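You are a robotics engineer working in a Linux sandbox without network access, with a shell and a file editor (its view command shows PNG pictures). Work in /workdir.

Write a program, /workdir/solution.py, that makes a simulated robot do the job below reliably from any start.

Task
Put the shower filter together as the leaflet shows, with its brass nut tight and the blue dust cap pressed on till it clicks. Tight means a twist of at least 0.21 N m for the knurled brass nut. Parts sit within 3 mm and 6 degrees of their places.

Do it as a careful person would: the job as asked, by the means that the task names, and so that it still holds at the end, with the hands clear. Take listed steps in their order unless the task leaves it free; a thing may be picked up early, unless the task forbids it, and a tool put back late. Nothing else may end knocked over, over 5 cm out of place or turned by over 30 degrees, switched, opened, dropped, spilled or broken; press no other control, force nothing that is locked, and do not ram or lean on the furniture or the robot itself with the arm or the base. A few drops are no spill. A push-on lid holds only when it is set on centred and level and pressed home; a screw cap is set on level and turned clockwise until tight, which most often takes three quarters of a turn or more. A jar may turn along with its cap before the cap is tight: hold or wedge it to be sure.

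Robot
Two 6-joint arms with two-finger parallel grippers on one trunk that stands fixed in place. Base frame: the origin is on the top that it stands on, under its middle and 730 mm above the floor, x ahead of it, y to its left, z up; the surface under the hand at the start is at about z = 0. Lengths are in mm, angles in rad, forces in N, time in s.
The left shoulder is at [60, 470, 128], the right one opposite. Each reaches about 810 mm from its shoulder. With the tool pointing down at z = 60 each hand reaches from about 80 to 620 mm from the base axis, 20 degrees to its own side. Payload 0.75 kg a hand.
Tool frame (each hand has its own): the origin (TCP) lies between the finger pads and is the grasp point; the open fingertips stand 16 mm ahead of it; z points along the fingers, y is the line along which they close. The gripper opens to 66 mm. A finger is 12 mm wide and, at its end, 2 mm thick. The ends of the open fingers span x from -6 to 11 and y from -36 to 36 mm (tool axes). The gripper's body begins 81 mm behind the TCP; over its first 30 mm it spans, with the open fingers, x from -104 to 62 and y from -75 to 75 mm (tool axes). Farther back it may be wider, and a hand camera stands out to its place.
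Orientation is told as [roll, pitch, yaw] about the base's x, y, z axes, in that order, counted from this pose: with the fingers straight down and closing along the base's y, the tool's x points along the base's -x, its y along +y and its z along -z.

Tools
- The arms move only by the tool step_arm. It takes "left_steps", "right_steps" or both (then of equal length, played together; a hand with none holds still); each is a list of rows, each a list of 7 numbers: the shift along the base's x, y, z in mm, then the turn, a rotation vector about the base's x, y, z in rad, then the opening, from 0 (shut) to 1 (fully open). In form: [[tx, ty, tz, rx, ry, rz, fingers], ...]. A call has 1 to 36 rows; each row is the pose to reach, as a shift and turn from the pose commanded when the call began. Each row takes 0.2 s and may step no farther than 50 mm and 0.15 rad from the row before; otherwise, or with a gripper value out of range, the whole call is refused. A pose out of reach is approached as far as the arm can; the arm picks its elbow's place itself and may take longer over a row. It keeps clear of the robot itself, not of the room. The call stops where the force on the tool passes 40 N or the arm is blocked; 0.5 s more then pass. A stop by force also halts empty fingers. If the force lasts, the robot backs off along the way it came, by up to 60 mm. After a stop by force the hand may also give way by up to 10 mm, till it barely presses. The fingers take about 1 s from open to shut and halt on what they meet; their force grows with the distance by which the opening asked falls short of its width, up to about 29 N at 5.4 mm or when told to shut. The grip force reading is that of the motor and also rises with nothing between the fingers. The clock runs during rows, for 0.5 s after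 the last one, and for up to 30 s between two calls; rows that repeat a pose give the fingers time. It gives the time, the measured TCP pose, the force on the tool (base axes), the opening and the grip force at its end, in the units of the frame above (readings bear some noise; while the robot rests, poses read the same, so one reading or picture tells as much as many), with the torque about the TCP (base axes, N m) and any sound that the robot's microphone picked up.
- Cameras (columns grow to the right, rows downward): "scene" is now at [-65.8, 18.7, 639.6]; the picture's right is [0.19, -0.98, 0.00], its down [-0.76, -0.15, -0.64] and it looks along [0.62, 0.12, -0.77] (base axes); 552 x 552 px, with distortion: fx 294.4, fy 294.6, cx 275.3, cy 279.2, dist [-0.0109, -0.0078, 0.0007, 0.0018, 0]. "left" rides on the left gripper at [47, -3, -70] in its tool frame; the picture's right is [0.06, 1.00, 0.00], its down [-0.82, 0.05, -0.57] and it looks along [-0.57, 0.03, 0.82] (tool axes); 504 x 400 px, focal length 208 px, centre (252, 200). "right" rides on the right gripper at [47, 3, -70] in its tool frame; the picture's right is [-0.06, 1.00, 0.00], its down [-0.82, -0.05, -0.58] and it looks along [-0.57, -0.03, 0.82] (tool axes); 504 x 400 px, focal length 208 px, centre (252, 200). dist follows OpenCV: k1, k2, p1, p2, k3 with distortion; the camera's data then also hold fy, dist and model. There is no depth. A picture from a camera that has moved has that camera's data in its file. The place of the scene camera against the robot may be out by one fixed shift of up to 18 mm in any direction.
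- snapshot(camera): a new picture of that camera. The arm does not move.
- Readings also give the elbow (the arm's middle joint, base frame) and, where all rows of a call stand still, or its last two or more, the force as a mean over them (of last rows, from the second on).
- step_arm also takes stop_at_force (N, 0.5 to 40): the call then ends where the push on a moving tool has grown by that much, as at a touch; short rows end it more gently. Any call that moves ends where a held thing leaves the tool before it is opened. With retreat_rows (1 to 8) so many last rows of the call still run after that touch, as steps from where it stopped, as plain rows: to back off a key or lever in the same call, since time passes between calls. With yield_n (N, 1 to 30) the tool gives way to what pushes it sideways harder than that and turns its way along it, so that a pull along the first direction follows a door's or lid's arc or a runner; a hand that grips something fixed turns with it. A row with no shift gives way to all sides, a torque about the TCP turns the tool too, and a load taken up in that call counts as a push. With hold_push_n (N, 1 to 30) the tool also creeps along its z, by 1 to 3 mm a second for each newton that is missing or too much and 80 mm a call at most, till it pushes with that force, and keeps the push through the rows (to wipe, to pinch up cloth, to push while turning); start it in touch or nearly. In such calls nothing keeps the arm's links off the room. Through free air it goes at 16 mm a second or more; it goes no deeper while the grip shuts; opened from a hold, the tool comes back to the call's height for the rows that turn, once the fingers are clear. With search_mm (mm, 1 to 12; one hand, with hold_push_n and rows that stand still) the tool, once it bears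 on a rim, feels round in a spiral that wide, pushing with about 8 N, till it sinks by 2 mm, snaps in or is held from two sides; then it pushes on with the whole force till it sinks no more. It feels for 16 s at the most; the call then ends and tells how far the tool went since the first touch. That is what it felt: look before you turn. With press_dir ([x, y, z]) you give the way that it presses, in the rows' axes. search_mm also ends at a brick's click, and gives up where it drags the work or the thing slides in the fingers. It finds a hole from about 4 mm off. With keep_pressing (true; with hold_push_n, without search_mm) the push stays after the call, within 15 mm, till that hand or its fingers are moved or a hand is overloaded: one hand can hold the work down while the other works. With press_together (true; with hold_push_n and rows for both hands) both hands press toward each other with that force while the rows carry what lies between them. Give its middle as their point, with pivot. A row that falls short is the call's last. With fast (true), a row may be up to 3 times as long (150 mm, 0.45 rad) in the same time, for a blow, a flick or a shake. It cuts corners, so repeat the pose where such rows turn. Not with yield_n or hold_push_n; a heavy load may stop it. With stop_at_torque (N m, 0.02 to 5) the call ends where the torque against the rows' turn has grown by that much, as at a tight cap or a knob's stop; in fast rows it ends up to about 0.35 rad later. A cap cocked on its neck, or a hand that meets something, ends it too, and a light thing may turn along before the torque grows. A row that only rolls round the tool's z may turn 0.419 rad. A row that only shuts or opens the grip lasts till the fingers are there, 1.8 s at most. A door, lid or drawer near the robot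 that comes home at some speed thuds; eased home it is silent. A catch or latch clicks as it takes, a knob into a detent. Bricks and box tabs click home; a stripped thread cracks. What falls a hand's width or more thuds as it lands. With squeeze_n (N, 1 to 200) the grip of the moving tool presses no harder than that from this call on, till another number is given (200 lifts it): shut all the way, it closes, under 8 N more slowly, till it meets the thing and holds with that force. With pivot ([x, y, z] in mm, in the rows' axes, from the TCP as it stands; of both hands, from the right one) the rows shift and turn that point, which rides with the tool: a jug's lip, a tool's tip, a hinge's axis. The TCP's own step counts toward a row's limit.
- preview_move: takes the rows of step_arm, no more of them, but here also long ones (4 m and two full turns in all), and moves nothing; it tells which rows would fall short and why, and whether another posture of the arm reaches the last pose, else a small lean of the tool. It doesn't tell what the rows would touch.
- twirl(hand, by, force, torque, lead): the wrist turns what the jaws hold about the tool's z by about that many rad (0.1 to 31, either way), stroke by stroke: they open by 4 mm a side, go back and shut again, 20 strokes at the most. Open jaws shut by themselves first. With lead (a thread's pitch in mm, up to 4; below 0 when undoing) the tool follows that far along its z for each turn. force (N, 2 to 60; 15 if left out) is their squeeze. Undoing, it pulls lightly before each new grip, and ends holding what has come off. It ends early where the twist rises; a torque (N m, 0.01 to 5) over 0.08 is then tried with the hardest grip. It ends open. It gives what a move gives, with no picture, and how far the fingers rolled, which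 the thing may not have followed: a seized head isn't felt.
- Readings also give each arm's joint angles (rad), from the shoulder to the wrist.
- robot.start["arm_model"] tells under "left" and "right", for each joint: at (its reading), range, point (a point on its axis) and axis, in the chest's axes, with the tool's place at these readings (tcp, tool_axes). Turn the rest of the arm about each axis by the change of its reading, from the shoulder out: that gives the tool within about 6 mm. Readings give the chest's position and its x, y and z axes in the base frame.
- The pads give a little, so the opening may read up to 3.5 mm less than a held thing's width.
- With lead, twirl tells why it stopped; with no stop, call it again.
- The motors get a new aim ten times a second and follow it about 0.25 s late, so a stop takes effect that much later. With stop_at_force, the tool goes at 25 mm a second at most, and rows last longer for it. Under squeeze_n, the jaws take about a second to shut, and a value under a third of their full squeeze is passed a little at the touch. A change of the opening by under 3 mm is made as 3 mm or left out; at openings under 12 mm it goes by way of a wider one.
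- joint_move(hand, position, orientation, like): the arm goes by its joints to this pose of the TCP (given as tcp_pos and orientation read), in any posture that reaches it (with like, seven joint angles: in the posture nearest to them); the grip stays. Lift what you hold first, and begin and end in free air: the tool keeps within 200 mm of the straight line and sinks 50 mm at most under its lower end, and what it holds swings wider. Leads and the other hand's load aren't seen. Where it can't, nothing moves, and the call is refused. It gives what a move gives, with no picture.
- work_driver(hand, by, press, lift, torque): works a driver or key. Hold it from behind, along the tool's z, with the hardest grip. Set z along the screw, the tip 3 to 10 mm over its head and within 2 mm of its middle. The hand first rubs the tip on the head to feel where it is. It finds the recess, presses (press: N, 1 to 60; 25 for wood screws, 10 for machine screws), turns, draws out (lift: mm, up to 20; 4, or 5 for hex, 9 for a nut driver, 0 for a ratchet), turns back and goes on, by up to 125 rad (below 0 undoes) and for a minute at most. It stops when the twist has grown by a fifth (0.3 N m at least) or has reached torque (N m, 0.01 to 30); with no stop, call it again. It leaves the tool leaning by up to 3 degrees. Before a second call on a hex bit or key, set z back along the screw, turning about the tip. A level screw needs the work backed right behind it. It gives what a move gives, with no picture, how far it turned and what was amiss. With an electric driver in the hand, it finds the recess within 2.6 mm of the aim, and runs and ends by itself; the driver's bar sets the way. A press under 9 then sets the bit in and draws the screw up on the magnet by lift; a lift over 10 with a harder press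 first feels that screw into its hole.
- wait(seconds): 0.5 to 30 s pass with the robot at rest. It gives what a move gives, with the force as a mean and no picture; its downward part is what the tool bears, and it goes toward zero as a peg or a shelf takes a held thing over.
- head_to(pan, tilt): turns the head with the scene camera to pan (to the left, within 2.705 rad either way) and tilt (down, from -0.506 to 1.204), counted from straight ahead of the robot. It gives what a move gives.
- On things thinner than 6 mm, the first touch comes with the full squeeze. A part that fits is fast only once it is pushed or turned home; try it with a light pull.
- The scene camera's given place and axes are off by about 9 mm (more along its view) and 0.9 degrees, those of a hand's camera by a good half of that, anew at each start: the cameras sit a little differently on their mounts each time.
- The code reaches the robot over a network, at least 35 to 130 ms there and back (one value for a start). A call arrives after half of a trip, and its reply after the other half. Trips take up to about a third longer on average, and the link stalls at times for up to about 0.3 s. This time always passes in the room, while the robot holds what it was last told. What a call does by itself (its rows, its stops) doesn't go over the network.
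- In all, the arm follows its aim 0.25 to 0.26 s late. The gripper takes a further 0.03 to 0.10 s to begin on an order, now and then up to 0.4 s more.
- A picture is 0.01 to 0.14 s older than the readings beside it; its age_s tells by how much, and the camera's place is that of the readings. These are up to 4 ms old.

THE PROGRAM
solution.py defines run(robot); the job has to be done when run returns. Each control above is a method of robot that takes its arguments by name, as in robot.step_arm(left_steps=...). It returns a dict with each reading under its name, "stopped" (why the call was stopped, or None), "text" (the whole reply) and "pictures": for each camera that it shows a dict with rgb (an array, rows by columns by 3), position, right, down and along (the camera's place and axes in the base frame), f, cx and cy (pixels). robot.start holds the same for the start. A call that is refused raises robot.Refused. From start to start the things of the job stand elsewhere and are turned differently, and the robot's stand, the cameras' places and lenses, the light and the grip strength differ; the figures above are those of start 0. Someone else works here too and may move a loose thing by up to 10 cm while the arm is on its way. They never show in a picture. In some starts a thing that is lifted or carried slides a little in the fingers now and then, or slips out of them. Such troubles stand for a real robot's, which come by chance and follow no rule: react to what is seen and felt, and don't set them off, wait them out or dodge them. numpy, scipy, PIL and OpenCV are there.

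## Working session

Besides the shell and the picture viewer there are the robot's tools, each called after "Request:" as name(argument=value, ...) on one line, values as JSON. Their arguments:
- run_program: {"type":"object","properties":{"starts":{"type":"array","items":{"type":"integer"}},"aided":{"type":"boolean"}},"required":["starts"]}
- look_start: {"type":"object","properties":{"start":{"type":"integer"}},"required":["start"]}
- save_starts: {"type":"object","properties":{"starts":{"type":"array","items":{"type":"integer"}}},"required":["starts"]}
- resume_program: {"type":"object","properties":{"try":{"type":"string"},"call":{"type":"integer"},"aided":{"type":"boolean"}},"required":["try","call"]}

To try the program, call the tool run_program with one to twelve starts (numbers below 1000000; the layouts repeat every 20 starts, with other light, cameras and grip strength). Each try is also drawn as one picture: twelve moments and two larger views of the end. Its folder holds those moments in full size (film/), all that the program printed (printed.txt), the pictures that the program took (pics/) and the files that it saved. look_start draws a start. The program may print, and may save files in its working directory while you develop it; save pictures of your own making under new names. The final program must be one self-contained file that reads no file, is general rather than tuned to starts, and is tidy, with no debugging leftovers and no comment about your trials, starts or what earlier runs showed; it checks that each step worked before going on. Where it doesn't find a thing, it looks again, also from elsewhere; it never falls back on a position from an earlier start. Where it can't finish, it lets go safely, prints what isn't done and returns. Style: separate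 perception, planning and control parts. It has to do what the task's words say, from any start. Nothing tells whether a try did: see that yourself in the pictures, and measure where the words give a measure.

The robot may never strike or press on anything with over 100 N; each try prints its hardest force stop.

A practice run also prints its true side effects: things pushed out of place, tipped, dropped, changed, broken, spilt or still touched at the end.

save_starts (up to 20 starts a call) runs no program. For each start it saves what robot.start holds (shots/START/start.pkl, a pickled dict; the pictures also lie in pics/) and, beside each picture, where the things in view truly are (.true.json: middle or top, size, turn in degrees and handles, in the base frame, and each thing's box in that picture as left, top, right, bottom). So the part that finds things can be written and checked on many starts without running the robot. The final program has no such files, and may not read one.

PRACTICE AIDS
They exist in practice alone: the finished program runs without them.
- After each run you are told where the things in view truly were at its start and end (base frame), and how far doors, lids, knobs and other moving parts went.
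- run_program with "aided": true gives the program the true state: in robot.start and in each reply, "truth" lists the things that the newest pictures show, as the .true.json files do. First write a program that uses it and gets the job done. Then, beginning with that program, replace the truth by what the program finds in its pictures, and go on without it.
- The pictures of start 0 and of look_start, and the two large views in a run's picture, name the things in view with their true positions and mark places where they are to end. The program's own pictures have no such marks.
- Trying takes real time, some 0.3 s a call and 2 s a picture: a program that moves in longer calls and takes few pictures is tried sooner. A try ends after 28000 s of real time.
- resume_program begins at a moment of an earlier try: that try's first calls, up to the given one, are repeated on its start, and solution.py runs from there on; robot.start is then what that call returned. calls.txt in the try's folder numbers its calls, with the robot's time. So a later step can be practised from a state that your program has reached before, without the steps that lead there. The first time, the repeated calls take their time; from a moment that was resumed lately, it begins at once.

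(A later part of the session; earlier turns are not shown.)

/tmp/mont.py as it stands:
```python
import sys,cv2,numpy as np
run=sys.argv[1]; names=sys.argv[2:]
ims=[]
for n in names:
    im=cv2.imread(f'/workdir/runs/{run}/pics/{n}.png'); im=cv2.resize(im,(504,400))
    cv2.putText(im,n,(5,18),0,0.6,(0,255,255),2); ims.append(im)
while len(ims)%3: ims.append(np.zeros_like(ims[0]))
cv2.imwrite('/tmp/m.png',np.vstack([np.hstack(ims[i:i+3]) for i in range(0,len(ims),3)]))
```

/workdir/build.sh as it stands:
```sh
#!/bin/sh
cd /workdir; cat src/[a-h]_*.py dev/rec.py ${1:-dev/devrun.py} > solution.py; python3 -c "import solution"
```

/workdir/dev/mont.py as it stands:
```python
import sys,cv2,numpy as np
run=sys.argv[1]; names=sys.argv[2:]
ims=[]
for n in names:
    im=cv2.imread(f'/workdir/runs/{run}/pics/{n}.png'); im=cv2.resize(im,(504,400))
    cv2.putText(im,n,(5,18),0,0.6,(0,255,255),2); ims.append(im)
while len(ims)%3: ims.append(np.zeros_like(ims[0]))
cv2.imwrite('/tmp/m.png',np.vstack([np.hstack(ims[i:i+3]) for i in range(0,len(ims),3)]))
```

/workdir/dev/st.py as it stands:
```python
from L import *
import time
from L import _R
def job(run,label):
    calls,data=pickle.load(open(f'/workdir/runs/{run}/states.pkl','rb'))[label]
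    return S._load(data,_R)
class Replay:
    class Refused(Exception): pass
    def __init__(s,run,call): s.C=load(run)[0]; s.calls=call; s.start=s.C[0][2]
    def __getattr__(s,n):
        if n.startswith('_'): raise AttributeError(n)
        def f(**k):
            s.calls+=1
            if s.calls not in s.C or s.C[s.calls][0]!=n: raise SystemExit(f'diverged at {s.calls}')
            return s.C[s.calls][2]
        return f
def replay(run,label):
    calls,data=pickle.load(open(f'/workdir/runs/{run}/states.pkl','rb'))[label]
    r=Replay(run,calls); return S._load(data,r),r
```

View /workdir/runs/045_start4009/film.png

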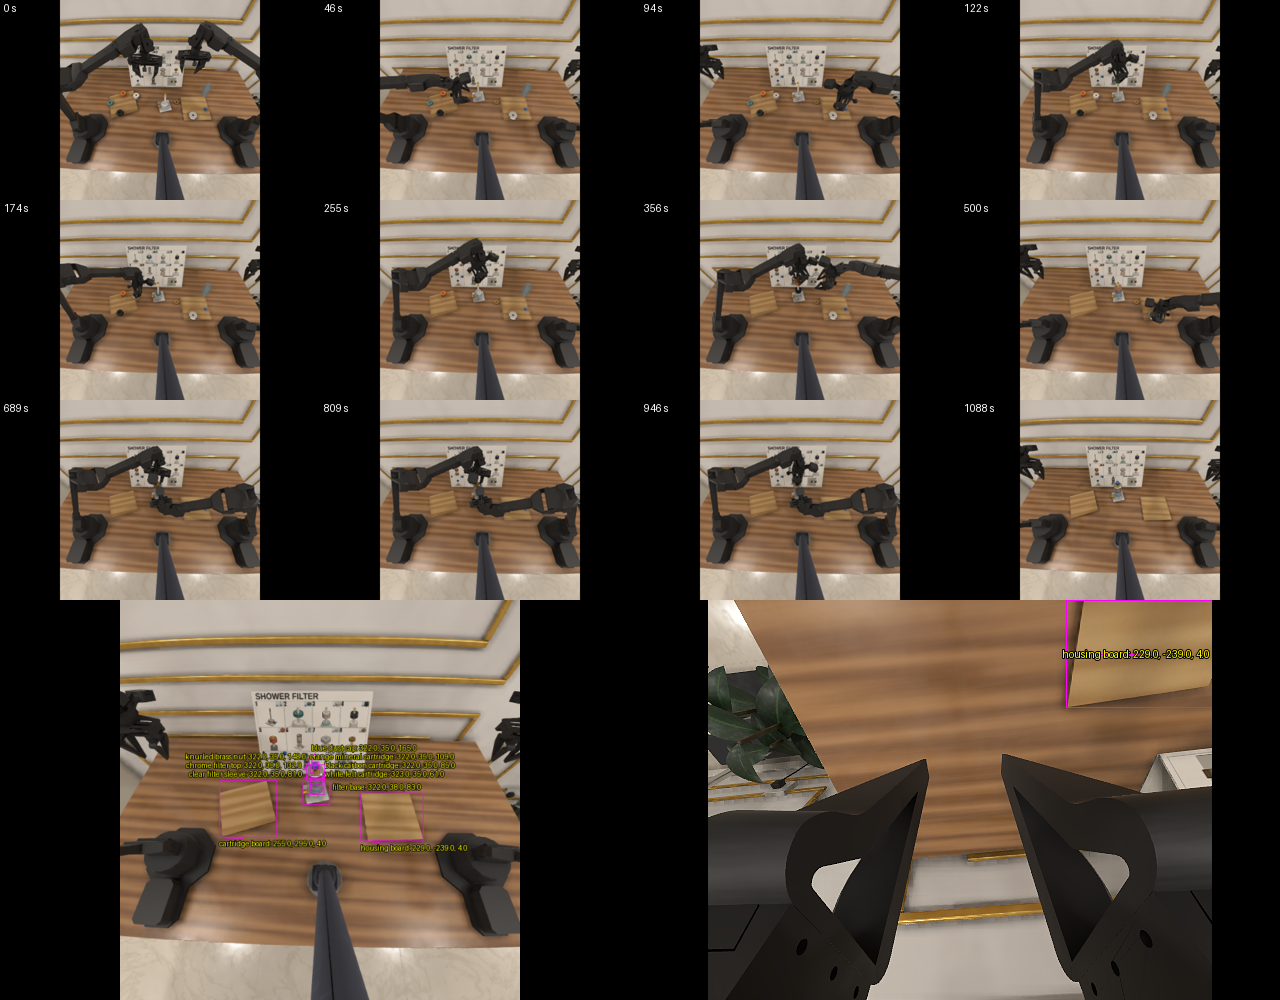

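```bash
cd /workdir; cat src/[a-h]_*.py > solution.py; python3 -c "import solution; print('ok')"; md5sum solution.py; wc -l solution.py; cp solution.py dev/final_046.py
```

```text
ok
73d8ae6d95199bed4515def011b9d833  solution.py
2200 solution.py
```

Request:
run_program(starts=[5001,5003,5004,5006,5010,5012,5014,5015,5017,5009,5019,5002])

```text
start 5001: the program ran to its end; ended at 1294 s after 653 calls; force stops 1, the hardest at 40 N; side effects: none; picture: runs/046_start5001/film.png
truly, at the start (base frame, mm): filter base middle [335.0, 15.0, 83.0], turned -131.0 degrees; sieve disc middle [343.0, 330.0, 13.0], turned -118.0 degrees; white felt cartridge middle [271.0, 177.0, 12.0], turned 13.0 degrees; black carbon cartridge middle [253.0, 369.0, 20.0], turned 173.0 degrees; orange mineral cartridge middle [398.0, 214.0, 20.0], turned 94.0 degrees; clear filter sleeve middle [333.0, -162.0, 55.0], turned 140.0 degrees; chrome filter top middle [430.0, -118.0, 14.0], turned 159.0 degrees; knurled brass nut middle [454.0, -213.0, 6.0], turned 124.0 degrees; blue dust cap middle [217.0, -249.0, 8.0], turned -94.0 degrees; housing board middle [335.0, -230.0, 4.0], turned -90.0 degrees; cartridge board middle [323.0, 298.0, 4.0], turned -96.0 degrees; shower filter leaflet middle [592.0, 74.0, 133.0], turned -90.0 degrees
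truly, at the end (base frame, mm): filter base middle [335.0, 16.0, 83.0], turned -130.0 degrees; sieve disc middle [337.0, 19.0, 44.0], turned -149.0 degrees; white felt cartridge middle [336.0, 18.0, 61.0], turned 12.0 degrees; black carbon cartridge middle [336.0, 19.0, 85.0], turned -168.0 degrees; orange mineral cartridge middle [336.0, 19.0, 109.0], turned 78.0 degrees; clear filter sleeve middle [337.0, 19.0, 81.0], turned 150.0 degrees; chrome filter top middle [337.0, 19.0, 132.0], turned 134.0 degrees; knurled brass nut middle [337.0, 19.0, 148.0], turned 134.0 degrees; blue dust cap middle [337.0, 19.0, 165.0], turned -93.0 degrees; cartridge board middle [325.0, 300.0, 4.0], turned -96.0 degrees; housing board middle [335.0, -230.0, 4.0], turned -90.0 degrees
The nut is tight: it bore a twist of 0.40 N m.
The cap has clicked home.

start 5003: the program ran to its end; ended at 1285 s after 594 calls; force stops 0; side effects: none; picture: runs/046_start5003/film.png
truly, at the start (base frame, mm): filter base middle [145.0, 7.0, 83.0], turned 121.0 degrees; sieve disc middle [216.0, 204.0, 13.0], turned 106.0 degrees; white felt cartridge middle [141.0, 208.0, 20.0], turned -32.0 degrees; black carbon cartridge middle [151.0, 330.0, 20.0], turned 68.0 degrees; orange mineral cartridge middle [337.0, 260.0, 18.0], turned -97.0 degrees; clear filter sleeve middle [343.0, -380.0, 51.0], turned 19.0 degrees; chrome filter top middle [310.0, -165.0, 14.0], turned 32.0 degrees; knurled brass nut middle [112.0, -181.0, 6.0], turned 19.0 degrees; blue dust cap middle [184.0, -410.0, 8.0], turned 24.0 degrees; shower filter leaflet middle [491.0, -9.0, 133.0], turned -97.0 degrees; housing board middle [235.0, -280.0, 4.0], turned -90.0 degrees; cartridge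 board middle [235.0, 240.0, 4.0], turned -90.0 degrees
truly, at the end (base frame, mm): filter base middle [145.0, 7.0, 83.0], turned 121.0 degrees; sieve disc middle [146.0, 4.0, 44.0], turned 49.0 degrees; white felt cartridge middle [147.0, 4.0, 61.0], turned -27.0 degrees; black carbon cartridge middle [146.0, 4.0, 85.0], turned 125.0 degrees; orange mineral cartridge middle [146.0, 4.0, 109.0], turned -172.0 degrees; clear filter sleeve middle [147.0, 5.0, 81.0], turned 138.0 degrees; chrome filter top middle [146.0, 5.0, 132.0], turned 73.0 degrees; knurled brass nut middle [146.0, 4.0, 148.0], turned -66.0 degrees; blue dust cap middle [146.0, 4.0, 165.0], turned 3.0 degrees; housing board middle [235.0, -280.0, 4.0], turned -90.0 degrees; cartridge board middle [235.0, 240.0, 4.0], turned -90.0 degrees
The nut is tight: it bore a twist of 0.33 N m.
The cap has clicked home.

start 5004: the program ran to its end; ended at 1224 s after 574 calls; force stops 1, the hardest at 41 N; side effects: none; picture: runs/046_start5004/film.png
truly, at the start (base frame, mm): filter base middle [332.0, 15.0, 83.0], turned 123.0 degrees; sieve disc middle [362.0, 409.0, 11.0], turned 136.0 degrees; white felt cartridge middle [449.0, 294.0, 12.0], turned -35.0 degrees; black carbon cartridge middle [264.0, 406.0, 20.0], turned 6.0 degrees; orange mineral cartridge middle [333.0, 165.0, 12.0], turned -5.0 degrees; clear filter sleeve middle [382.0, -359.0, 51.0], turned -156.0 degrees; chrome filter top middle [391.0, -136.0, 18.0], turned 23.0 degrees; knurled brass nut middle [406.0, -275.0, 14.0], turned -153.0 degrees; blue dust cap middle [315.0, -324.0, 16.0], turned 172.0 degrees; housing board middle [334.0, -237.0, 4.0], turned -83.0 degrees; cartridge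 board middle [326.0, 308.0, 4.0], turned -95.0 degrees; shower filter leaflet middle [588.0, -20.0, 133.0], turned -92.0 degrees
truly, at the end (base frame, mm): filter base middle [332.0, 19.0, 83.0], turned 129.0 degrees; sieve disc middle [334.0, 17.0, 44.0], turned -75.0 degrees; white felt cartridge middle [333.0, 18.0, 61.0], turned -60.0 degrees; black carbon cartridge middle [333.0, 18.0, 85.0], turned 53.0 degrees; orange mineral cartridge middle [333.0, 18.0, 109.0], turned -6.0 degrees; clear filter sleeve middle [334.0, 18.0, 81.0], turned -124.0 degrees; chrome filter top middle [333.0, 18.0, 132.0], turned 73.0 degrees; knurled brass nut middle [334.0, 17.0, 148.0], turned -122.0 degrees; blue dust cap middle [334.0, 17.0, 165.0], turned -154.0 degrees; cartridge board middle [326.0, 308.0, 4.0], turned -95.0 degrees; housing board middle [334.0, -237.0, 4.0], turned -83.0 degrees
The nut is tight: it bore a twist of 0.41 N m.
The cap has clicked home.

start 5006: the program ran to its end; ended at 587 s after 236 calls; force stops 0; side effects: none; picture: runs/046_start5006/film.png
truly, at the start (base frame, mm): filter base middle [262.0, 56.0, 83.0], turned 61.0 degrees; sieve disc middle [283.0, 348.0, 13.0], turned -97.0 degrees; white felt cartridge middle [136.0, 230.0, 20.0], turned -7.0 degrees; black carbon cartridge middle [258.0, 411.0, 18.0], turned -140.0 degrees; orange mineral cartridge middle [331.0, 202.0, 17.0], turned 89.0 degrees; clear filter sleeve middle [347.0, -310.0, 55.0], turned 9.0 degrees; chrome filter top middle [280.0, -168.0, 18.0], turned 167.0 degrees; knurled brass nut middle [204.0, -196.0, 14.0], turned 63.0 degrees; blue dust cap middle [111.0, -250.0, 8.0], turned -6.0 degrees; shower filter leaflet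 middle [503.0, 42.0, 133.0], turned -90.0 degrees; cartridge board middle [233.0, 309.0, 4.0], turned -97.0 degrees; housing board middle [264.0, -260.0, 4.0], turned -88.0 degrees
truly, at the end (base frame, mm): filter base middle [262.0, 55.0, 83.0], turned 62.0 degrees; sieve disc middle [261.0, 52.0, 44.0], turned -160.0 degrees; white felt cartridge middle [261.0, 52.0, 61.0], turned -3.0 degrees; black carbon cartridge middle [261.0, 52.0, 85.0], turned 71.0 degrees; orange mineral cartridge middle [262.0, 53.0, 109.0], turned 73.0 degrees; clear filter sleeve middle [429.0, -196.0, 28.0], turned 89.0 degrees; chrome filter top middle [280.0, -168.0, 18.0], turned 167.0 degrees; knurled brass nut middle [204.0, -196.0, 14.0], turned 63.0 degrees; blue dust cap middle [111.0, -250.0, 8.0], turned -6.0 degrees; cartridge board middle [233.0, 309.0, 4.0], turned -97.0 degrees; housing board middle [264.0, -260.0, 4.0], turned -88.0 degrees
Gave up: neither hand can take the clear sleeve where it is. Not done: put the clear sleeve on; put the chrome top on; put the brass nut on; tighten the nut; let go of the nut; press the cap on.

start 5010: the program ran to its end; ended at 1142 s after 533 calls; force stops 0; side effects: none; picture: runs/046_start5010/film.png
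truly, at the start (base frame, mm): filter base middle [243.0, 132.0, 83.0], turned 4.0 degrees; sieve disc middle [263.0, 319.0, 13.0], turned -147.0 degrees; white felt cartridge middle [328.0, 226.0, 16.0], turned 151.0 degrees; black carbon cartridge middle [224.0, 458.0, 12.0], turned -29.0 degrees; orange mineral cartridge middle [409.0, 284.0, 12.0], turned 83.0 degrees; clear filter sleeve middle [231.0, -113.0, 55.0], turned 83.0 degrees; chrome filter top middle [410.0, -188.0, 15.0], turned 106.0 degrees; knurled brass nut middle [345.0, -147.0, 14.0], turned -30.0 degrees; blue dust cap middle [175.0, -198.0, 8.0], turned -12.0 degrees; housing board middle [303.0, -183.0, 4.0], turned -88.0 degrees; shower filter leaflet middle [557.0, 130.0, 133.0], turned -90.0 degrees; cartridge board middle [285.0, 340.0, 4.0], turned -90.0 degrees
truly, at the end (base frame, mm): filter base middle [245.0, 135.0, 83.0], turned 6.0 degrees; sieve disc middle [242.0, 134.0, 44.0], turned 177.0 degrees; white felt cartridge middle [242.0, 135.0, 61.0], turned 169.0 degrees; black carbon cartridge middle [242.0, 135.0, 85.0], turned -60.0 degrees; orange mineral cartridge middle [242.0, 135.0, 109.0], turned 55.0 degrees; clear filter sleeve middle [242.0, 134.0, 81.0], turned 102.0 degrees; chrome filter top middle [241.0, 134.0, 132.0], turned -124.0 degrees; knurled brass nut middle [242.0, 135.0, 148.0], turned -117.0 degrees; blue dust cap middle [242.0, 135.0, 165.0], turned 148.0 degrees; cartridge board middle [285.0, 340.0, 4.0], turned -90.0 degrees; housing board middle [304.0, -183.0, 4.0], turned -88.0 degrees
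The nut is tight: it bore a twist of 0.43 N m.
The cap has clicked home.

start 5012: the program ran to its end; ended at 1154 s after 539 calls; force stops 0; side effects: none; picture: runs/046_start5012/film.png
truly, at the start (base frame, mm): filter base middle [330.0, 117.0, 83.0], turned 78.0 degrees; sieve disc middle [343.0, 445.0, 13.0], turned 118.0 degrees; white felt cartridge middle [191.0, 397.0, 18.0], turned 33.0 degrees; black carbon cartridge middle [314.0, 365.0, 20.0], turned -103.0 degrees; orange mineral cartridge middle [347.0, 263.0, 19.0], turned 93.0 degrees; clear filter sleeve middle [222.0, -74.0, 51.0], turned 126.0 degrees; chrome filter top middle [382.0, -112.0, 18.0], turned 49.0 degrees; knurled brass nut middle [379.0, -235.0, 14.0], turned -61.0 degrees; blue dust cap middle [259.0, -197.0, 16.0], turned -21.0 degrees; cartridge board middle [292.0, 364.0, 4.0], turned -91.0 degrees; housing board middle [313.0, -178.0, 4.0], turned -79.0 degrees; shower filter leaflet middle [557.0, 108.0, 133.0], turned -94.0 degrees
truly, at the end (base frame, mm): filter base middle [264.0, 105.0, 83.0], turned 70.0 degrees; sieve disc middle [263.0, 102.0, 44.0], turned 49.0 degrees; white felt cartridge middle [263.0, 102.0, 61.0], turned 43.0 degrees; black carbon cartridge middle [263.0, 102.0, 85.0], turned -143.0 degrees; orange mineral cartridge middle [263.0, 102.0, 109.0], turned 117.0 degrees; clear filter sleeve middle [264.0, 103.0, 81.0], turned 138.0 degrees; chrome filter top middle [263.0, 103.0, 132.0], turned 88.0 degrees; knurled brass nut middle [263.0, 102.0, 148.0], turned -67.0 degrees; blue dust cap middle [263.0, 102.0, 165.0], turned 43.0 degrees; cartridge board middle [292.0, 364.0, 4.0], turned -91.0 degrees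; housing board middle [313.0, -178.0, 4.0], turned -79.0 degrees
The nut is tight: it bore a twist of 0.49 N m.
The cap has clicked home.

start 5014: the program ran to its end; ended at 1260 s after 603 calls; force stops 0; side effects: none; picture: runs/046_start5014/film.png
truly, at the start (base frame, mm): filter base middle [266.0, 47.0, 83.0], turned -63.0 degrees; sieve disc middle [334.0, 383.0, 13.0], turned -159.0 degrees; white felt cartridge middle [261.0, 224.0, 12.0], turned -28.0 degrees; black carbon cartridge middle [252.0, 410.0, 20.0], turned 62.0 degrees; orange mineral cartridge middle [164.0, 237.0, 12.0], turned 111.0 degrees; clear filter sleeve middle [306.0, -273.0, 55.0], turned 153.0 degrees; chrome filter top middle [340.0, -135.0, 18.0], turned -47.0 degrees; knurled brass nut middle [260.0, -135.0, 14.0], turned 162.0 degrees; blue dust cap middle [209.0, -201.0, 16.0], turned 90.0 degrees; shower filter leaflet middle [548.0, 13.0, 133.0], turned -96.0 degrees; housing board middle [283.0, -195.0, 4.0], turned -86.0 degrees; cartridge board middle [283.0, 389.0, 4.0], turned -109.0 degrees
truly, at the end (base frame, mm): filter base middle [266.0, 49.0, 83.0], turned -63.0 degrees; sieve disc middle [265.0, 52.0, 44.0], turned 105.0 degrees; white felt cartridge middle [266.0, 52.0, 61.0], turned -42.0 degrees; black carbon cartridge middle [266.0, 52.0, 85.0], turned 11.0 degrees; orange mineral cartridge middle [265.0, 52.0, 109.0], turned 111.0 degrees; clear filter sleeve middle [265.0, 52.0, 81.0], turned 179.0 degrees; chrome filter top middle [265.0, 52.0, 132.0], turned -38.0 degrees; knurled brass nut middle [265.0, 52.0, 148.0], turned 159.0 degrees; blue dust cap middle [265.0, 52.0, 165.0], turned 121.0 degrees;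 cartridge board middle [283.0, 389.0, 4.0], turned -109.0 degrees; housing board middle [283.0, -195.0, 4.0], turned -86.0 degrees
The nut is tight: it bore a twist of 0.36 N m.
The cap has clicked home.

start 5015: the program ran to its end; ended at 1310 s after 638 calls; force stops 0; side effects: none; picture: runs/046_start5015/film.png
truly, at the start (base frame, mm): filter base middle [250.0, -16.0, 83.0], turned -101.0 degrees; sieve disc middle [393.0, 352.0, 13.0], turned 15.0 degrees; white felt cartridge middle [354.0, 235.0, 19.0], turned 33.0 degrees; black carbon cartridge middle [263.0, 448.0, 12.0], turned -56.0 degrees; orange mineral cartridge middle [449.0, 266.0, 19.0], turned -106.0 degrees; clear filter sleeve middle [354.0, -290.0, 55.0], turned -37.0 degrees; chrome filter top middle [270.0, -157.0, 18.0], turned 5.0 degrees; knurled brass nut middle [422.0, -61.0, 6.0], turned -40.0 degrees; blue dust cap middle [154.0, -277.0, 8.0], turned 165.0 degrees; housing board middle [338.0, -205.0, 4.0], turned -97.0 degrees; cartridge board middle [340.0, 334.0, 4.0], turned -83.0 degrees; shower filter leaflet middle [607.0, 15.0, 133.0], turned -90.0 degrees
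truly, at the end (base frame, mm): filter base middle [247.0, -20.0, 83.0], turned -97.0 degrees; sieve disc middle [247.0, -16.0, 44.0], turned -37.0 degrees; white felt cartridge middle [247.0, -16.0, 61.0], turned 157.0 degrees; black carbon cartridge middle [247.0, -16.0, 85.0], turned 18.0 degrees; orange mineral cartridge middle [247.0, -17.0, 109.0], turned -128.0 degrees; clear filter sleeve middle [248.0, -17.0, 81.0], turned -32.0 degrees; chrome filter top middle [248.0, -17.0, 132.0], turned 66.0 degrees; knurled brass nut middle [247.0, -17.0, 148.0], turned 5.0 degrees; blue dust cap middle [247.0, -17.0, 165.0], turned 173.0 degrees; cartridge board middle [340.0, 334.0, 4.0], turned -83.0 degrees; housing board middle [338.0, -205.0, 4.0], turned -97.0 degrees
The nut is tight: it bore a twist of 0.44 N m.
The cap has clicked home.

start 5017: the program ran to its end; ended at 1307 s after 633 calls; force stops 1, the hardest at 41 N; side effects: none; picture: runs/046_start5017/film.png
truly, at the start (base frame, mm): filter base middle [376.0, 54.0, 83.0], turned 149.0 degrees; sieve disc middle [282.0, 370.0, 13.0], turned -154.0 degrees; white felt cartridge middle [439.0, 243.0, 16.0], turned 19.0 degrees; black carbon cartridge middle [263.0, 266.0, 20.0], turned -60.0 degrees; orange mineral cartridge middle [344.0, 218.0, 20.0], turned 2.0 degrees; clear filter sleeve middle [453.0, -344.0, 51.0], turned -173.0 degrees; chrome filter top middle [342.0, -161.0, 18.0], turned -158.0 degrees; knurled brass nut middle [260.0, -161.0, 12.0], turned 108.0 degrees; blue dust cap middle [308.0, -257.0, 16.0], turned -67.0 degrees; housing board middle [335.0, -251.0, 4.0], turned -82.0 degrees; cartridge board middle [324.0, 292.0, 4.0], turned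 -90.0 degrees; shower filter leaflet middle [604.0, 28.0, 133.0], turned -89.0 degrees
truly, at the end (base frame, mm): filter base middle [386.0, 54.0, 83.0], turned 141.0 degrees; sieve disc middle [388.0, 53.0, 44.0], turned -148.0 degrees; white felt cartridge middle [388.0, 52.0, 61.0], turned -42.0 degrees; black carbon cartridge middle [389.0, 52.0, 85.0], turned 22.0 degrees; orange mineral cartridge middle [389.0, 52.0, 109.0], turned 59.0 degrees; clear filter sleeve middle [388.0, 52.0, 81.0], turned -119.0 degrees; chrome filter top middle [388.0, 52.0, 132.0], turned 95.0 degrees; knurled brass nut middle [388.0, 52.0, 148.0], turned 104.0 degrees; blue dust cap middle [388.0, 52.0, 165.0], turned 154.0 degrees; cartridge board middle [324.0, 292.0, 4.0], turned -90.0 degrees; housing board middle [336.0, -253.0, 4.0], turned -81.0 degrees
The nut is tight: it bore a twist of 0.34 N m.
The cap has clicked home.

start 5009: the program ran to its end; ended at 1218 s after 604 calls; force stops 0; side effects: none; picture: runs/046_start5009/film.png
truly, at the start (base frame, mm): filter base middle [237.0, -12.0, 83.0], turned 105.0 degrees; sieve disc middle [251.0, 391.0, 13.0], turned -12.0 degrees; white felt cartridge middle [314.0, 204.0, 17.0], turned 172.0 degrees; black carbon cartridge middle [169.0, 294.0, 20.0], turned 168.0 degrees; orange mineral cartridge middle [330.0, 305.0, 20.0], turned 96.0 degrees; clear filter sleeve middle [357.0, -332.0, 51.0], turned -2.0 degrees; chrome filter top middle [160.0, -208.0, 18.0], turned 62.0 degrees; knurled brass nut middle [269.0, -105.0, 6.0], turned -80.0 degrees; blue dust cap middle [214.0, -311.0, 16.0], turned 40.0 degrees; housing board middle [229.0, -239.0, 4.0], turned -88.0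 degrees; shower filter leaflet middle [513.0, 51.0, 133.0], turned -89.0 degrees; cartridge board middle [255.0, 295.0, 4.0], turned -70.0 degrees
truly, at the end (base frame, mm): filter base middle [238.0, -11.0, 83.0], turned 106.0 degrees; sieve disc middle [239.0, -13.0, 44.0], turned -56.0 degrees; white felt cartridge middle [239.0, -13.0, 61.0], turned 165.0 degrees; black carbon cartridge middle [239.0, -13.0, 85.0], turned -123.0 degrees; orange mineral cartridge middle [239.0, -13.0, 109.0], turned 71.0 degrees; clear filter sleeve middle [239.0, -13.0, 81.0], turned 72.0 degrees; chrome filter top middle [238.0, -13.0, 132.0], turned 72.0 degrees; knurled brass nut middle [239.0, -14.0, 148.0], turned -93.0 degrees; blue dust cap middle [239.0, -14.0, 165.0], turned 59.0 degrees; cartridge board middle [255.0, 295.0, 4.0], turned -70.0 degrees; housing board middle [229.0, -239.0, 4.0], turned -88.0 degrees
The nut is tight: it bore a twist of 0.37 N m.
The cap has clicked home.

start 5019: the program ran to its end; ended at 1460 s after 715 calls; force stops 0; side effects: none; picture: runs/046_start5019/film.png
truly, at the start (base frame, mm): filter base middle [228.0, 67.0, 83.0], turned -105.0 degrees; sieve disc middle [201.0, 301.0, 13.0], turned -54.0 degrees; white felt cartridge middle [184.0, 203.0, 20.0], turned -119.0 degrees; black carbon cartridge middle [214.0, 394.0, 12.0], turned 20.0 degrees; orange mineral cartridge middle [347.0, 180.0, 12.0], turned -111.0 degrees; clear filter sleeve middle [341.0, -263.0, 55.0], turned -95.0 degrees; chrome filter top middle [312.0, -106.0, 15.0], turned 172.0 degrees; knurled brass nut middle [333.0, -352.0, 6.0], turned -166.0 degrees; blue dust cap middle [92.0, -227.0, 8.0], turned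 44.0 degrees; shower filter leaflet middle [492.0, 8.0, 133.0], turned -91.0 degrees; housing board middle [273.0, -209.0, 4.0], turned -95.0 degrees; cartridge board middle [239.0, 276.0, 4.0], turned -75.0 degrees
truly, at the end (base frame, mm): filter base middle [230.0, 68.0, 83.0], turned -109.0 degrees; sieve disc middle [231.0, 71.0, 44.0], turned -79.0 degrees; white felt cartridge middle [231.0, 71.0, 61.0], turned -135.0 degrees; black carbon cartridge middle [231.0, 71.0, 85.0], turned 3.0 degrees; orange mineral cartridge middle [231.0, 71.0, 109.0], turned -122.0 degrees; clear filter sleeve middle [231.0, 72.0, 81.0], turned -49.0 degrees; chrome filter top middle [230.0, 71.0, 132.0], turned -144.0 degrees; knurled brass nut middle [231.0, 71.0, 148.0], turned -89.0 degrees; blue dust cap middle [231.0, 71.0, 165.0], turned -171.0 degrees; cartridge board middle [239.0, 276.0, 4.0], turned -75.0 degrees; housing board middle [273.0, -209.0, 4.0], turned -95.0 degrees
The nut is tight: it bore a twist of 0.41 N m.
The cap has clicked home.

start 5002: the program ran to its end; ended at 1178 s after 544 calls; force stops 0; side effects: none; picture: runs/046_start5002/film.png
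truly, at the start (base frame, mm): filter base middle [376.0, 45.0, 83.0], turned 99.0 degrees; sieve disc middle [384.0, 391.0, 13.0], turned -148.0 degrees; white felt cartridge middle [269.0, 247.0, 20.0], turned -36.0 degrees; black carbon cartridge middle [257.0, 342.0, 20.0], turned -155.0 degrees; orange mineral cartridge middle [407.0, 234.0, 20.0], turned 37.0 degrees; clear filter sleeve middle [391.0, -401.0, 27.0], turned -174.0 degrees; chrome filter top middle [249.0, -191.0, 18.0], turned 9.0 degrees; knurled brass nut middle [363.0, -107.0, 6.0], turned 163.0 degrees; blue dust cap middle [194.0, -271.0, 8.0], turned -7.0 degrees; housing board middle [334.0, -250.0, 4.0], turned -87.0 degrees; cartridge board middle [332.0, 323.0, 4.0], turned -87.0 degrees; shower filter leaflet middle [617.0, 24.0, 133.0], turned -91.0 degrees
truly, at the end (base frame, mm): filter base middle [307.0, -27.0, 83.0], turned 110.0 degrees; sieve disc middle [308.0, -29.0, 44.0], turned 171.0 degrees; white felt cartridge middle [308.0, -29.0, 61.0], turned -49.0 degrees; black carbon cartridge middle [308.0, -29.0, 85.0], turned -178.0 degrees; orange mineral cartridge middle [308.0, -30.0, 109.0], turned 20.0 degrees; clear filter sleeve middle [308.0, -30.0, 81.0], turned -178.0 degrees; chrome filter top middle [309.0, -29.0, 132.0], turned 112.0 degrees; knurled brass nut middle [308.0, -29.0, 148.0], turned 137.0 degrees; blue dust cap middle [308.0, -29.0, 165.0], turned -4.0 degrees; cartridge board middle [332.0, 323.0, 4.0], turned -87.0 degrees; housing board middle [334.0, -250.0, 4.0], turned -87.0 degrees
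The nut is tight: it bore a twist of 0.40 N m.
The cap has clicked home.
```

```bash
cd /workdir; ls runs/046_start5006; tail -90 runs/046_start5006/calls.txt | cut -c1-160 | paste - - - | column -t | cut -c1-200; ls runs/046_start5006/pics | tail -50 | tr '\n' ' '; cat dev/off.py
```

```text
calls.txt
film
film.png
pics
printed.txt
solution.py
205_right.json 205_right.png 208_right.json 208_right.png 214_right.json 214_right.png 219_scene.json 219_scene.png 221_right.json 221_right.png 224_scene.json 224_scene.png 226_right.json 226_right.png 229_scene.json 229_scene.png 231_right.json 231_right.png 234_scene.json 234_scene.png 236_right.json 236_right.png 239_scene.json 239_scene.png 241_right.json 241_right.png 244_scene.json 244_scene.png 246_right.json 246_right.png 249_scene.json 249_scene.png 251_right.json 251_right.png 254_scene.json 254_scene.png 256_right.json 256_right.png 259_scene.json 259_scene.png 261_right.json 261_right.png 264_scene.json 264_scene.png 266_right.json 266_right.png 269_scene.json 269_scene.png 271_right.json 271_right.png # replay the pictures of a run without recorder against a world of another run of the same start
from st import *
import json
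def pic(run,n):
    d=json.load(open(f'/workdir/runs/{run}/pics/{n}.json')); d['rgb']=np.array(Image.open(f'/workdir/runs/{run}/pics/{n}.png').convert('RGB')); return d
def setarm(w,start,side,p,gap):
    mount=inverse(read_tool(start,side))@read_camera(start['pictures'][side])
    tool=read_camera(p)@inverse(mount)
    joints=joints_for(inverse(w.shoulders[side])@tool); play=(side,'tool')
    kept=np.exp(-abs(joints-w.joints(side)).sum()/0.6)
    w.belief.joints[side,'joints']=joints; w.gaps[side]=gap
    w.belief.values[play]=moved(kept*motion_between(np.eye(4),w.belief.values[play]))
    w.belief.forget(play,kept,PLAY*np.sqrt(1-kept**2))bash: column: command not found
```

View /workdir/runs/046_start5006/film.png

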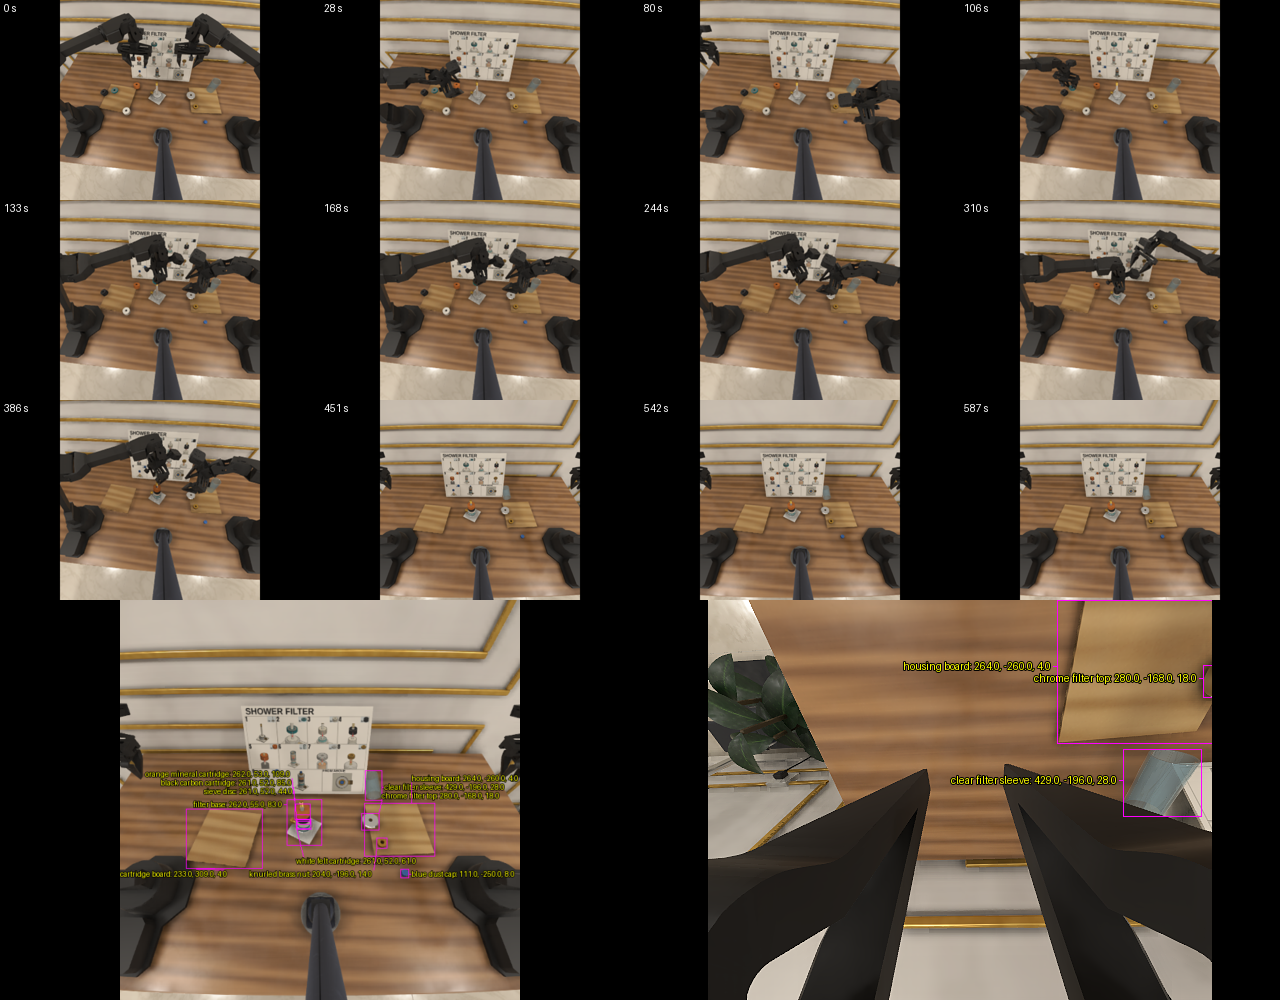

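```bash
cd /workdir; ls runs/046_start5006/pics/*.png | xargs -n1 basename | sed -n '60,100p' | tr '\n' ' '; echo; sed -n '160,200p' runs/046_start5006/calls.txt | tr '\n' ';'; dev/py dev/mont.py 046_start5006 205_right 208_right 214_right 219_scene 221_right 226_right; cat dev/st.py; cat dev/py
```

```text
195_left.png 200_right.png 205_right.png 208_right.png 214_right.png 219_scene.png 221_right.png 224_scene.png 226_right.png 229_scene.png 231_right.png 234_scene.png 236_right.png 239_scene.png 241_right.png 244_scene.png 246_right.png 249_scene.png 251_right.png 254_scene.png 256_right.png 259_scene.png 261_right.png 264_scene.png 266_right.png 269_scene.png 271_right.png 
160 372.6 s snapshot;161 373.4 s snapshot;162 377.6 s step_arm;163 378.8 s step_arm;164 381.4 s step_arm;165 383.5 s step_arm;166 383.6 s snapshot;167 386.2 s step_arm;168 392.4 s step_arm;169 396.4 s step_arm;170 396.5 s snapshot;171 400.6 s step_arm;172 402.0 s step_arm;173 402.1 s snapshot;174 404.5 s step_arm;175 405.9 s step_arm;176 407.5 s step_arm;177 409.6 s step_arm;178 409.7 s snapshot;179 413.6 s step_arm;180 415.5 s step_arm;181 420.5 s step_arm;182 421.7 s head_to;183 421.8 s snapshot;184 428.1 s step_arm;185 428.2 s snapshot;186 434.7 s step_arm;187 435.8 s head_to;188 435.9 s snapshot;189 442.2 s step_arm;190 442.3 s snapshot;191 450.1 s step_arm;192 451.2 s head_to;193 451.3 s snapshot;194 457.9 s step_arm;195 457.9 s snapshot;196 465.6 s step_arm;197 466.6 s head_to;198 466.7 s snapshot;199 473.1 s step_arm;200 473.2 s snapshot;from L import *
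import time
from L import _R
def job(run,label):
    calls,data=pickle.load(open(f'/workdir/runs/{run}/states.pkl','rb'))[label]
    return S._load(data,_R)
class Replay:
    class Refused(Exception): pass
    def __init__(s,run,call): s.C=load(run)[0]; s.calls=call; s.start=s.C[0][2]
    def __getattr__(s,n):
        if n.startswith('_'): raise AttributeError(n)
        def f(**k):
            s.calls+=1
            if s.calls not in s.C or s.C[s.calls][0]!=n: raise SystemExit(f'diverged at {s.calls}')
            return s.C[s.calls][2]
        return f
def replay(run,label):
    calls,data=pickle.load(open(f'/workdir/runs/{run}/states.pkl','rb'))[label]
    r=Replay(run,calls); return S._load(data,r),r
#!/bin/sh
cd /workdir/dev; OMP_NUM_THREADS=1 PYTHONPATH=$PYTHONPATH:/workdir/dev exec python3 "$@"
python3.13: can't open file '/workdir/dev/dev/mont.py': [Errno 2] No such file or directory
```

View /tmp/m.png

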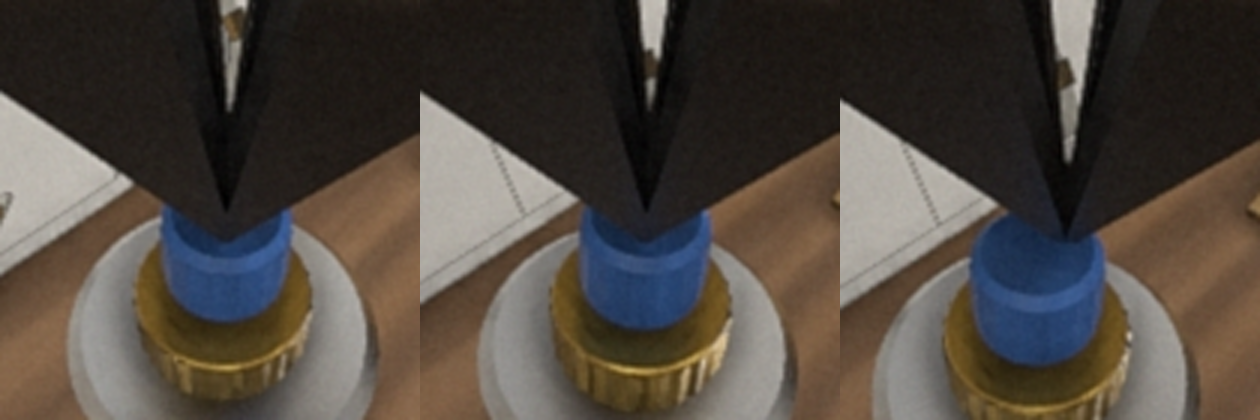

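```bash
cd /workdir; dev/py mont.py 046_start5006 200_right 205_right 208_right 214_right 219_scene 221_right
```

```text
(no output)
```

View /tmp/m.png

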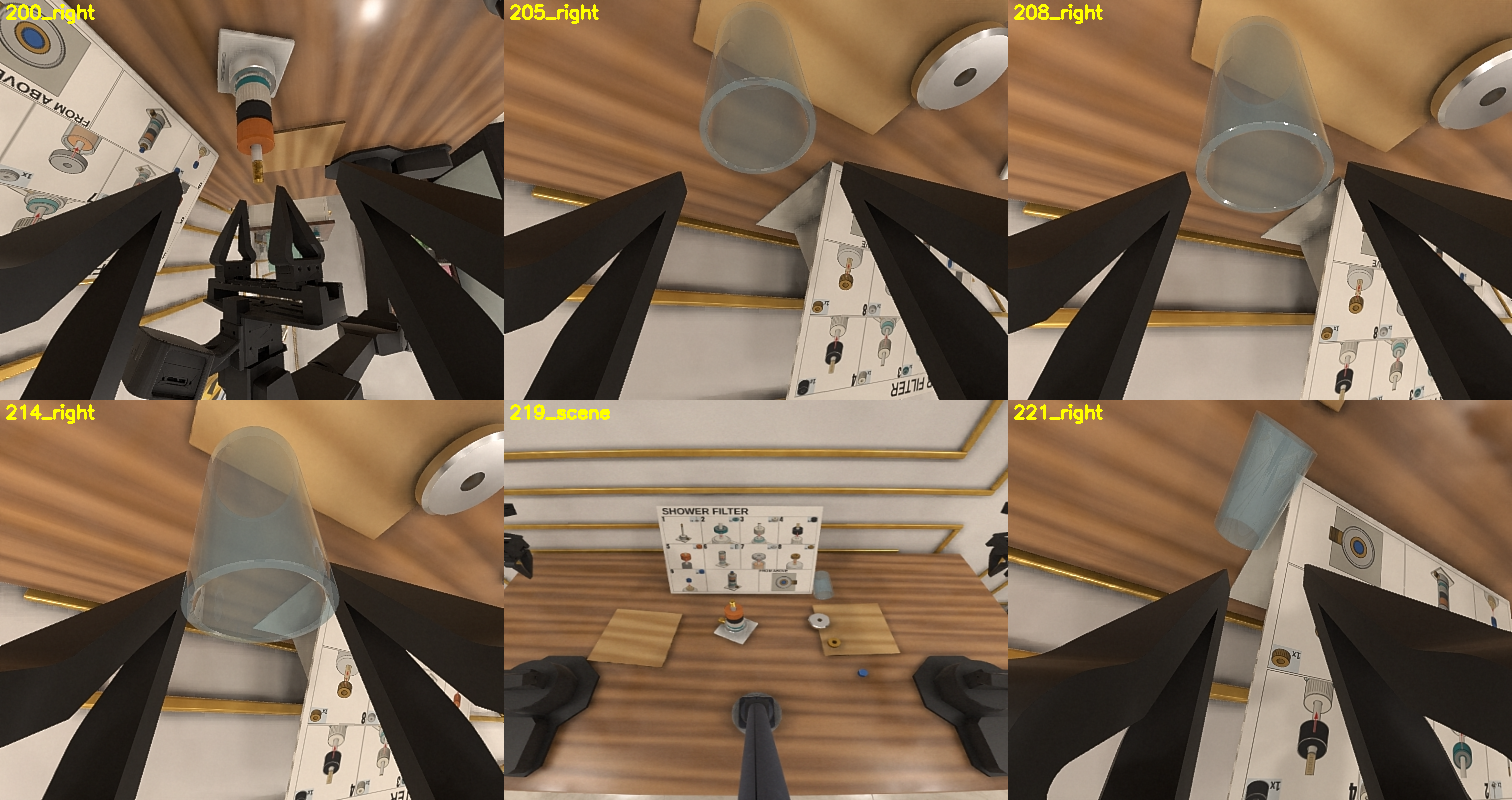

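Request:
save_starts(starts=[5006])

```text
shots/5006: start.pkl, pics/000_scene.true.json, pics/000_right.true.json, pics/000_left.true.json
```

```bash
cd /workdir; ./build.sh; ls runs/046_start5006/pics/*.png | xargs -n1 basename | sed 's/.png//' | tr '\n' ' '; ls dev; ls runs | grep -E "_start(6|26|46|[0-9]*[02468]6)$"; cat dev/ed.py
```

```text
000_left 000_right 000_scene 005_scene 008_left 010_left 013_left 016_left 021_right 024_right 027_right 033_left 036_left 041_left 045_right 046_left 056_right 057_left 067_right 068_left 070_right 071_left 074_right 075_left 084_right 085_left 088_right 089_left 094_right 099_left 102_left 108_left 112_right 113_left 117_right 118_left 121_right 122_left 126_right 133_left 135_left 140_left 145_right 146_left 154_right 155_left 157_right 158_left 164_right 169_left 171_left 175_left 179_right 180_left 185_right 186_left 191_right 192_left 194_right 195_left 200_right 205_right 208_right 214_right 219_scene 221_right 224_scene 226_right 229_scene 231_right 234_scene 236_right 239_scene 241_right 244_scene 246_right 249_scene 251_right 254_scene 256_right 259_scene 261_right 264_scene 266_right 269_scene 271_right L.py
after.py
ba0.py
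ba1.py
ba2.py
cmd_.py
coldata.py
creep.py
crop.py
ctl0.py
ctl1.py
devrun.py
droprun.py
drops.py
e1.py
e2.py
e36.py
e37.py
e38.py
ed.py
en2.py
ent.py
exp2.py
exp3.py
exp4.py
exp5.py
face.py
faces.py
final_034.py
final_046.py
finger.py
fitcap.py
fitshape.py
fliprun.py
hand_geo.py
hy.py
k2.py
kin0.py
kinds.py
lagdata.py
lageval.py
mont.py
mv.py
mv2.py
nut.py
nutface.py
nutrun.py
o1.py
o10.py
o11.py
o2.py
o3.py
o4.py
o5.py
o6.py
o7.py
o8.py
o9.py
off.py
off1.py
off2.py
off3.py
overlay.py
policy.py
policy2.py
policy_show.py
py
q.py
reach.py
reach2.py
rec.py
regriprun.py
replay.py
resid.py
resume.py
rp.py
sheet.py
showims.py
sim.py
slack.py
slack2.py
sq.py
src_022
src_023
src_025
src_027
src_028pre
src_029
src_031
src_032
src_033
src_044
st.py
stiff.py
stiff2.py
surveyrun.py
t1.py
t10.py
t11.py
t12.py
t2.py
t3.py
t4.py
t5.py
t6.py
t7.py
t8.py
t9.py
tc.py
tr.sh
vw.py
x1.py
xc.py
025_start26
028_start6
029_start6
031_start46
033_start1066
044_start3006
046_start5006
def sub(f,a,b,n=1):
    f='/workdir/'+f if '/' in f else __import__('glob').glob(f'/workdir/src/{f}_*.py')[0]
    s=open(f).read(); assert a in s,(f,a); assert n!=1 or s.count(a)==1,(f,a,'twice'); open(f,'w').write(s.replace(a,b))
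def cut(f,a,b,new):
    """replace from the start of a up to (not including) b"""
    f='/workdir/'+f if '/' in f else __import__('glob').glob(f'/workdir/src/{f}_*.py')[0]
    s=open(f).read(); i=s.index(a); j=s.index(b,i+1) if b else len(s); open(f,'w').write(s[:i]+new+s[j:])
```

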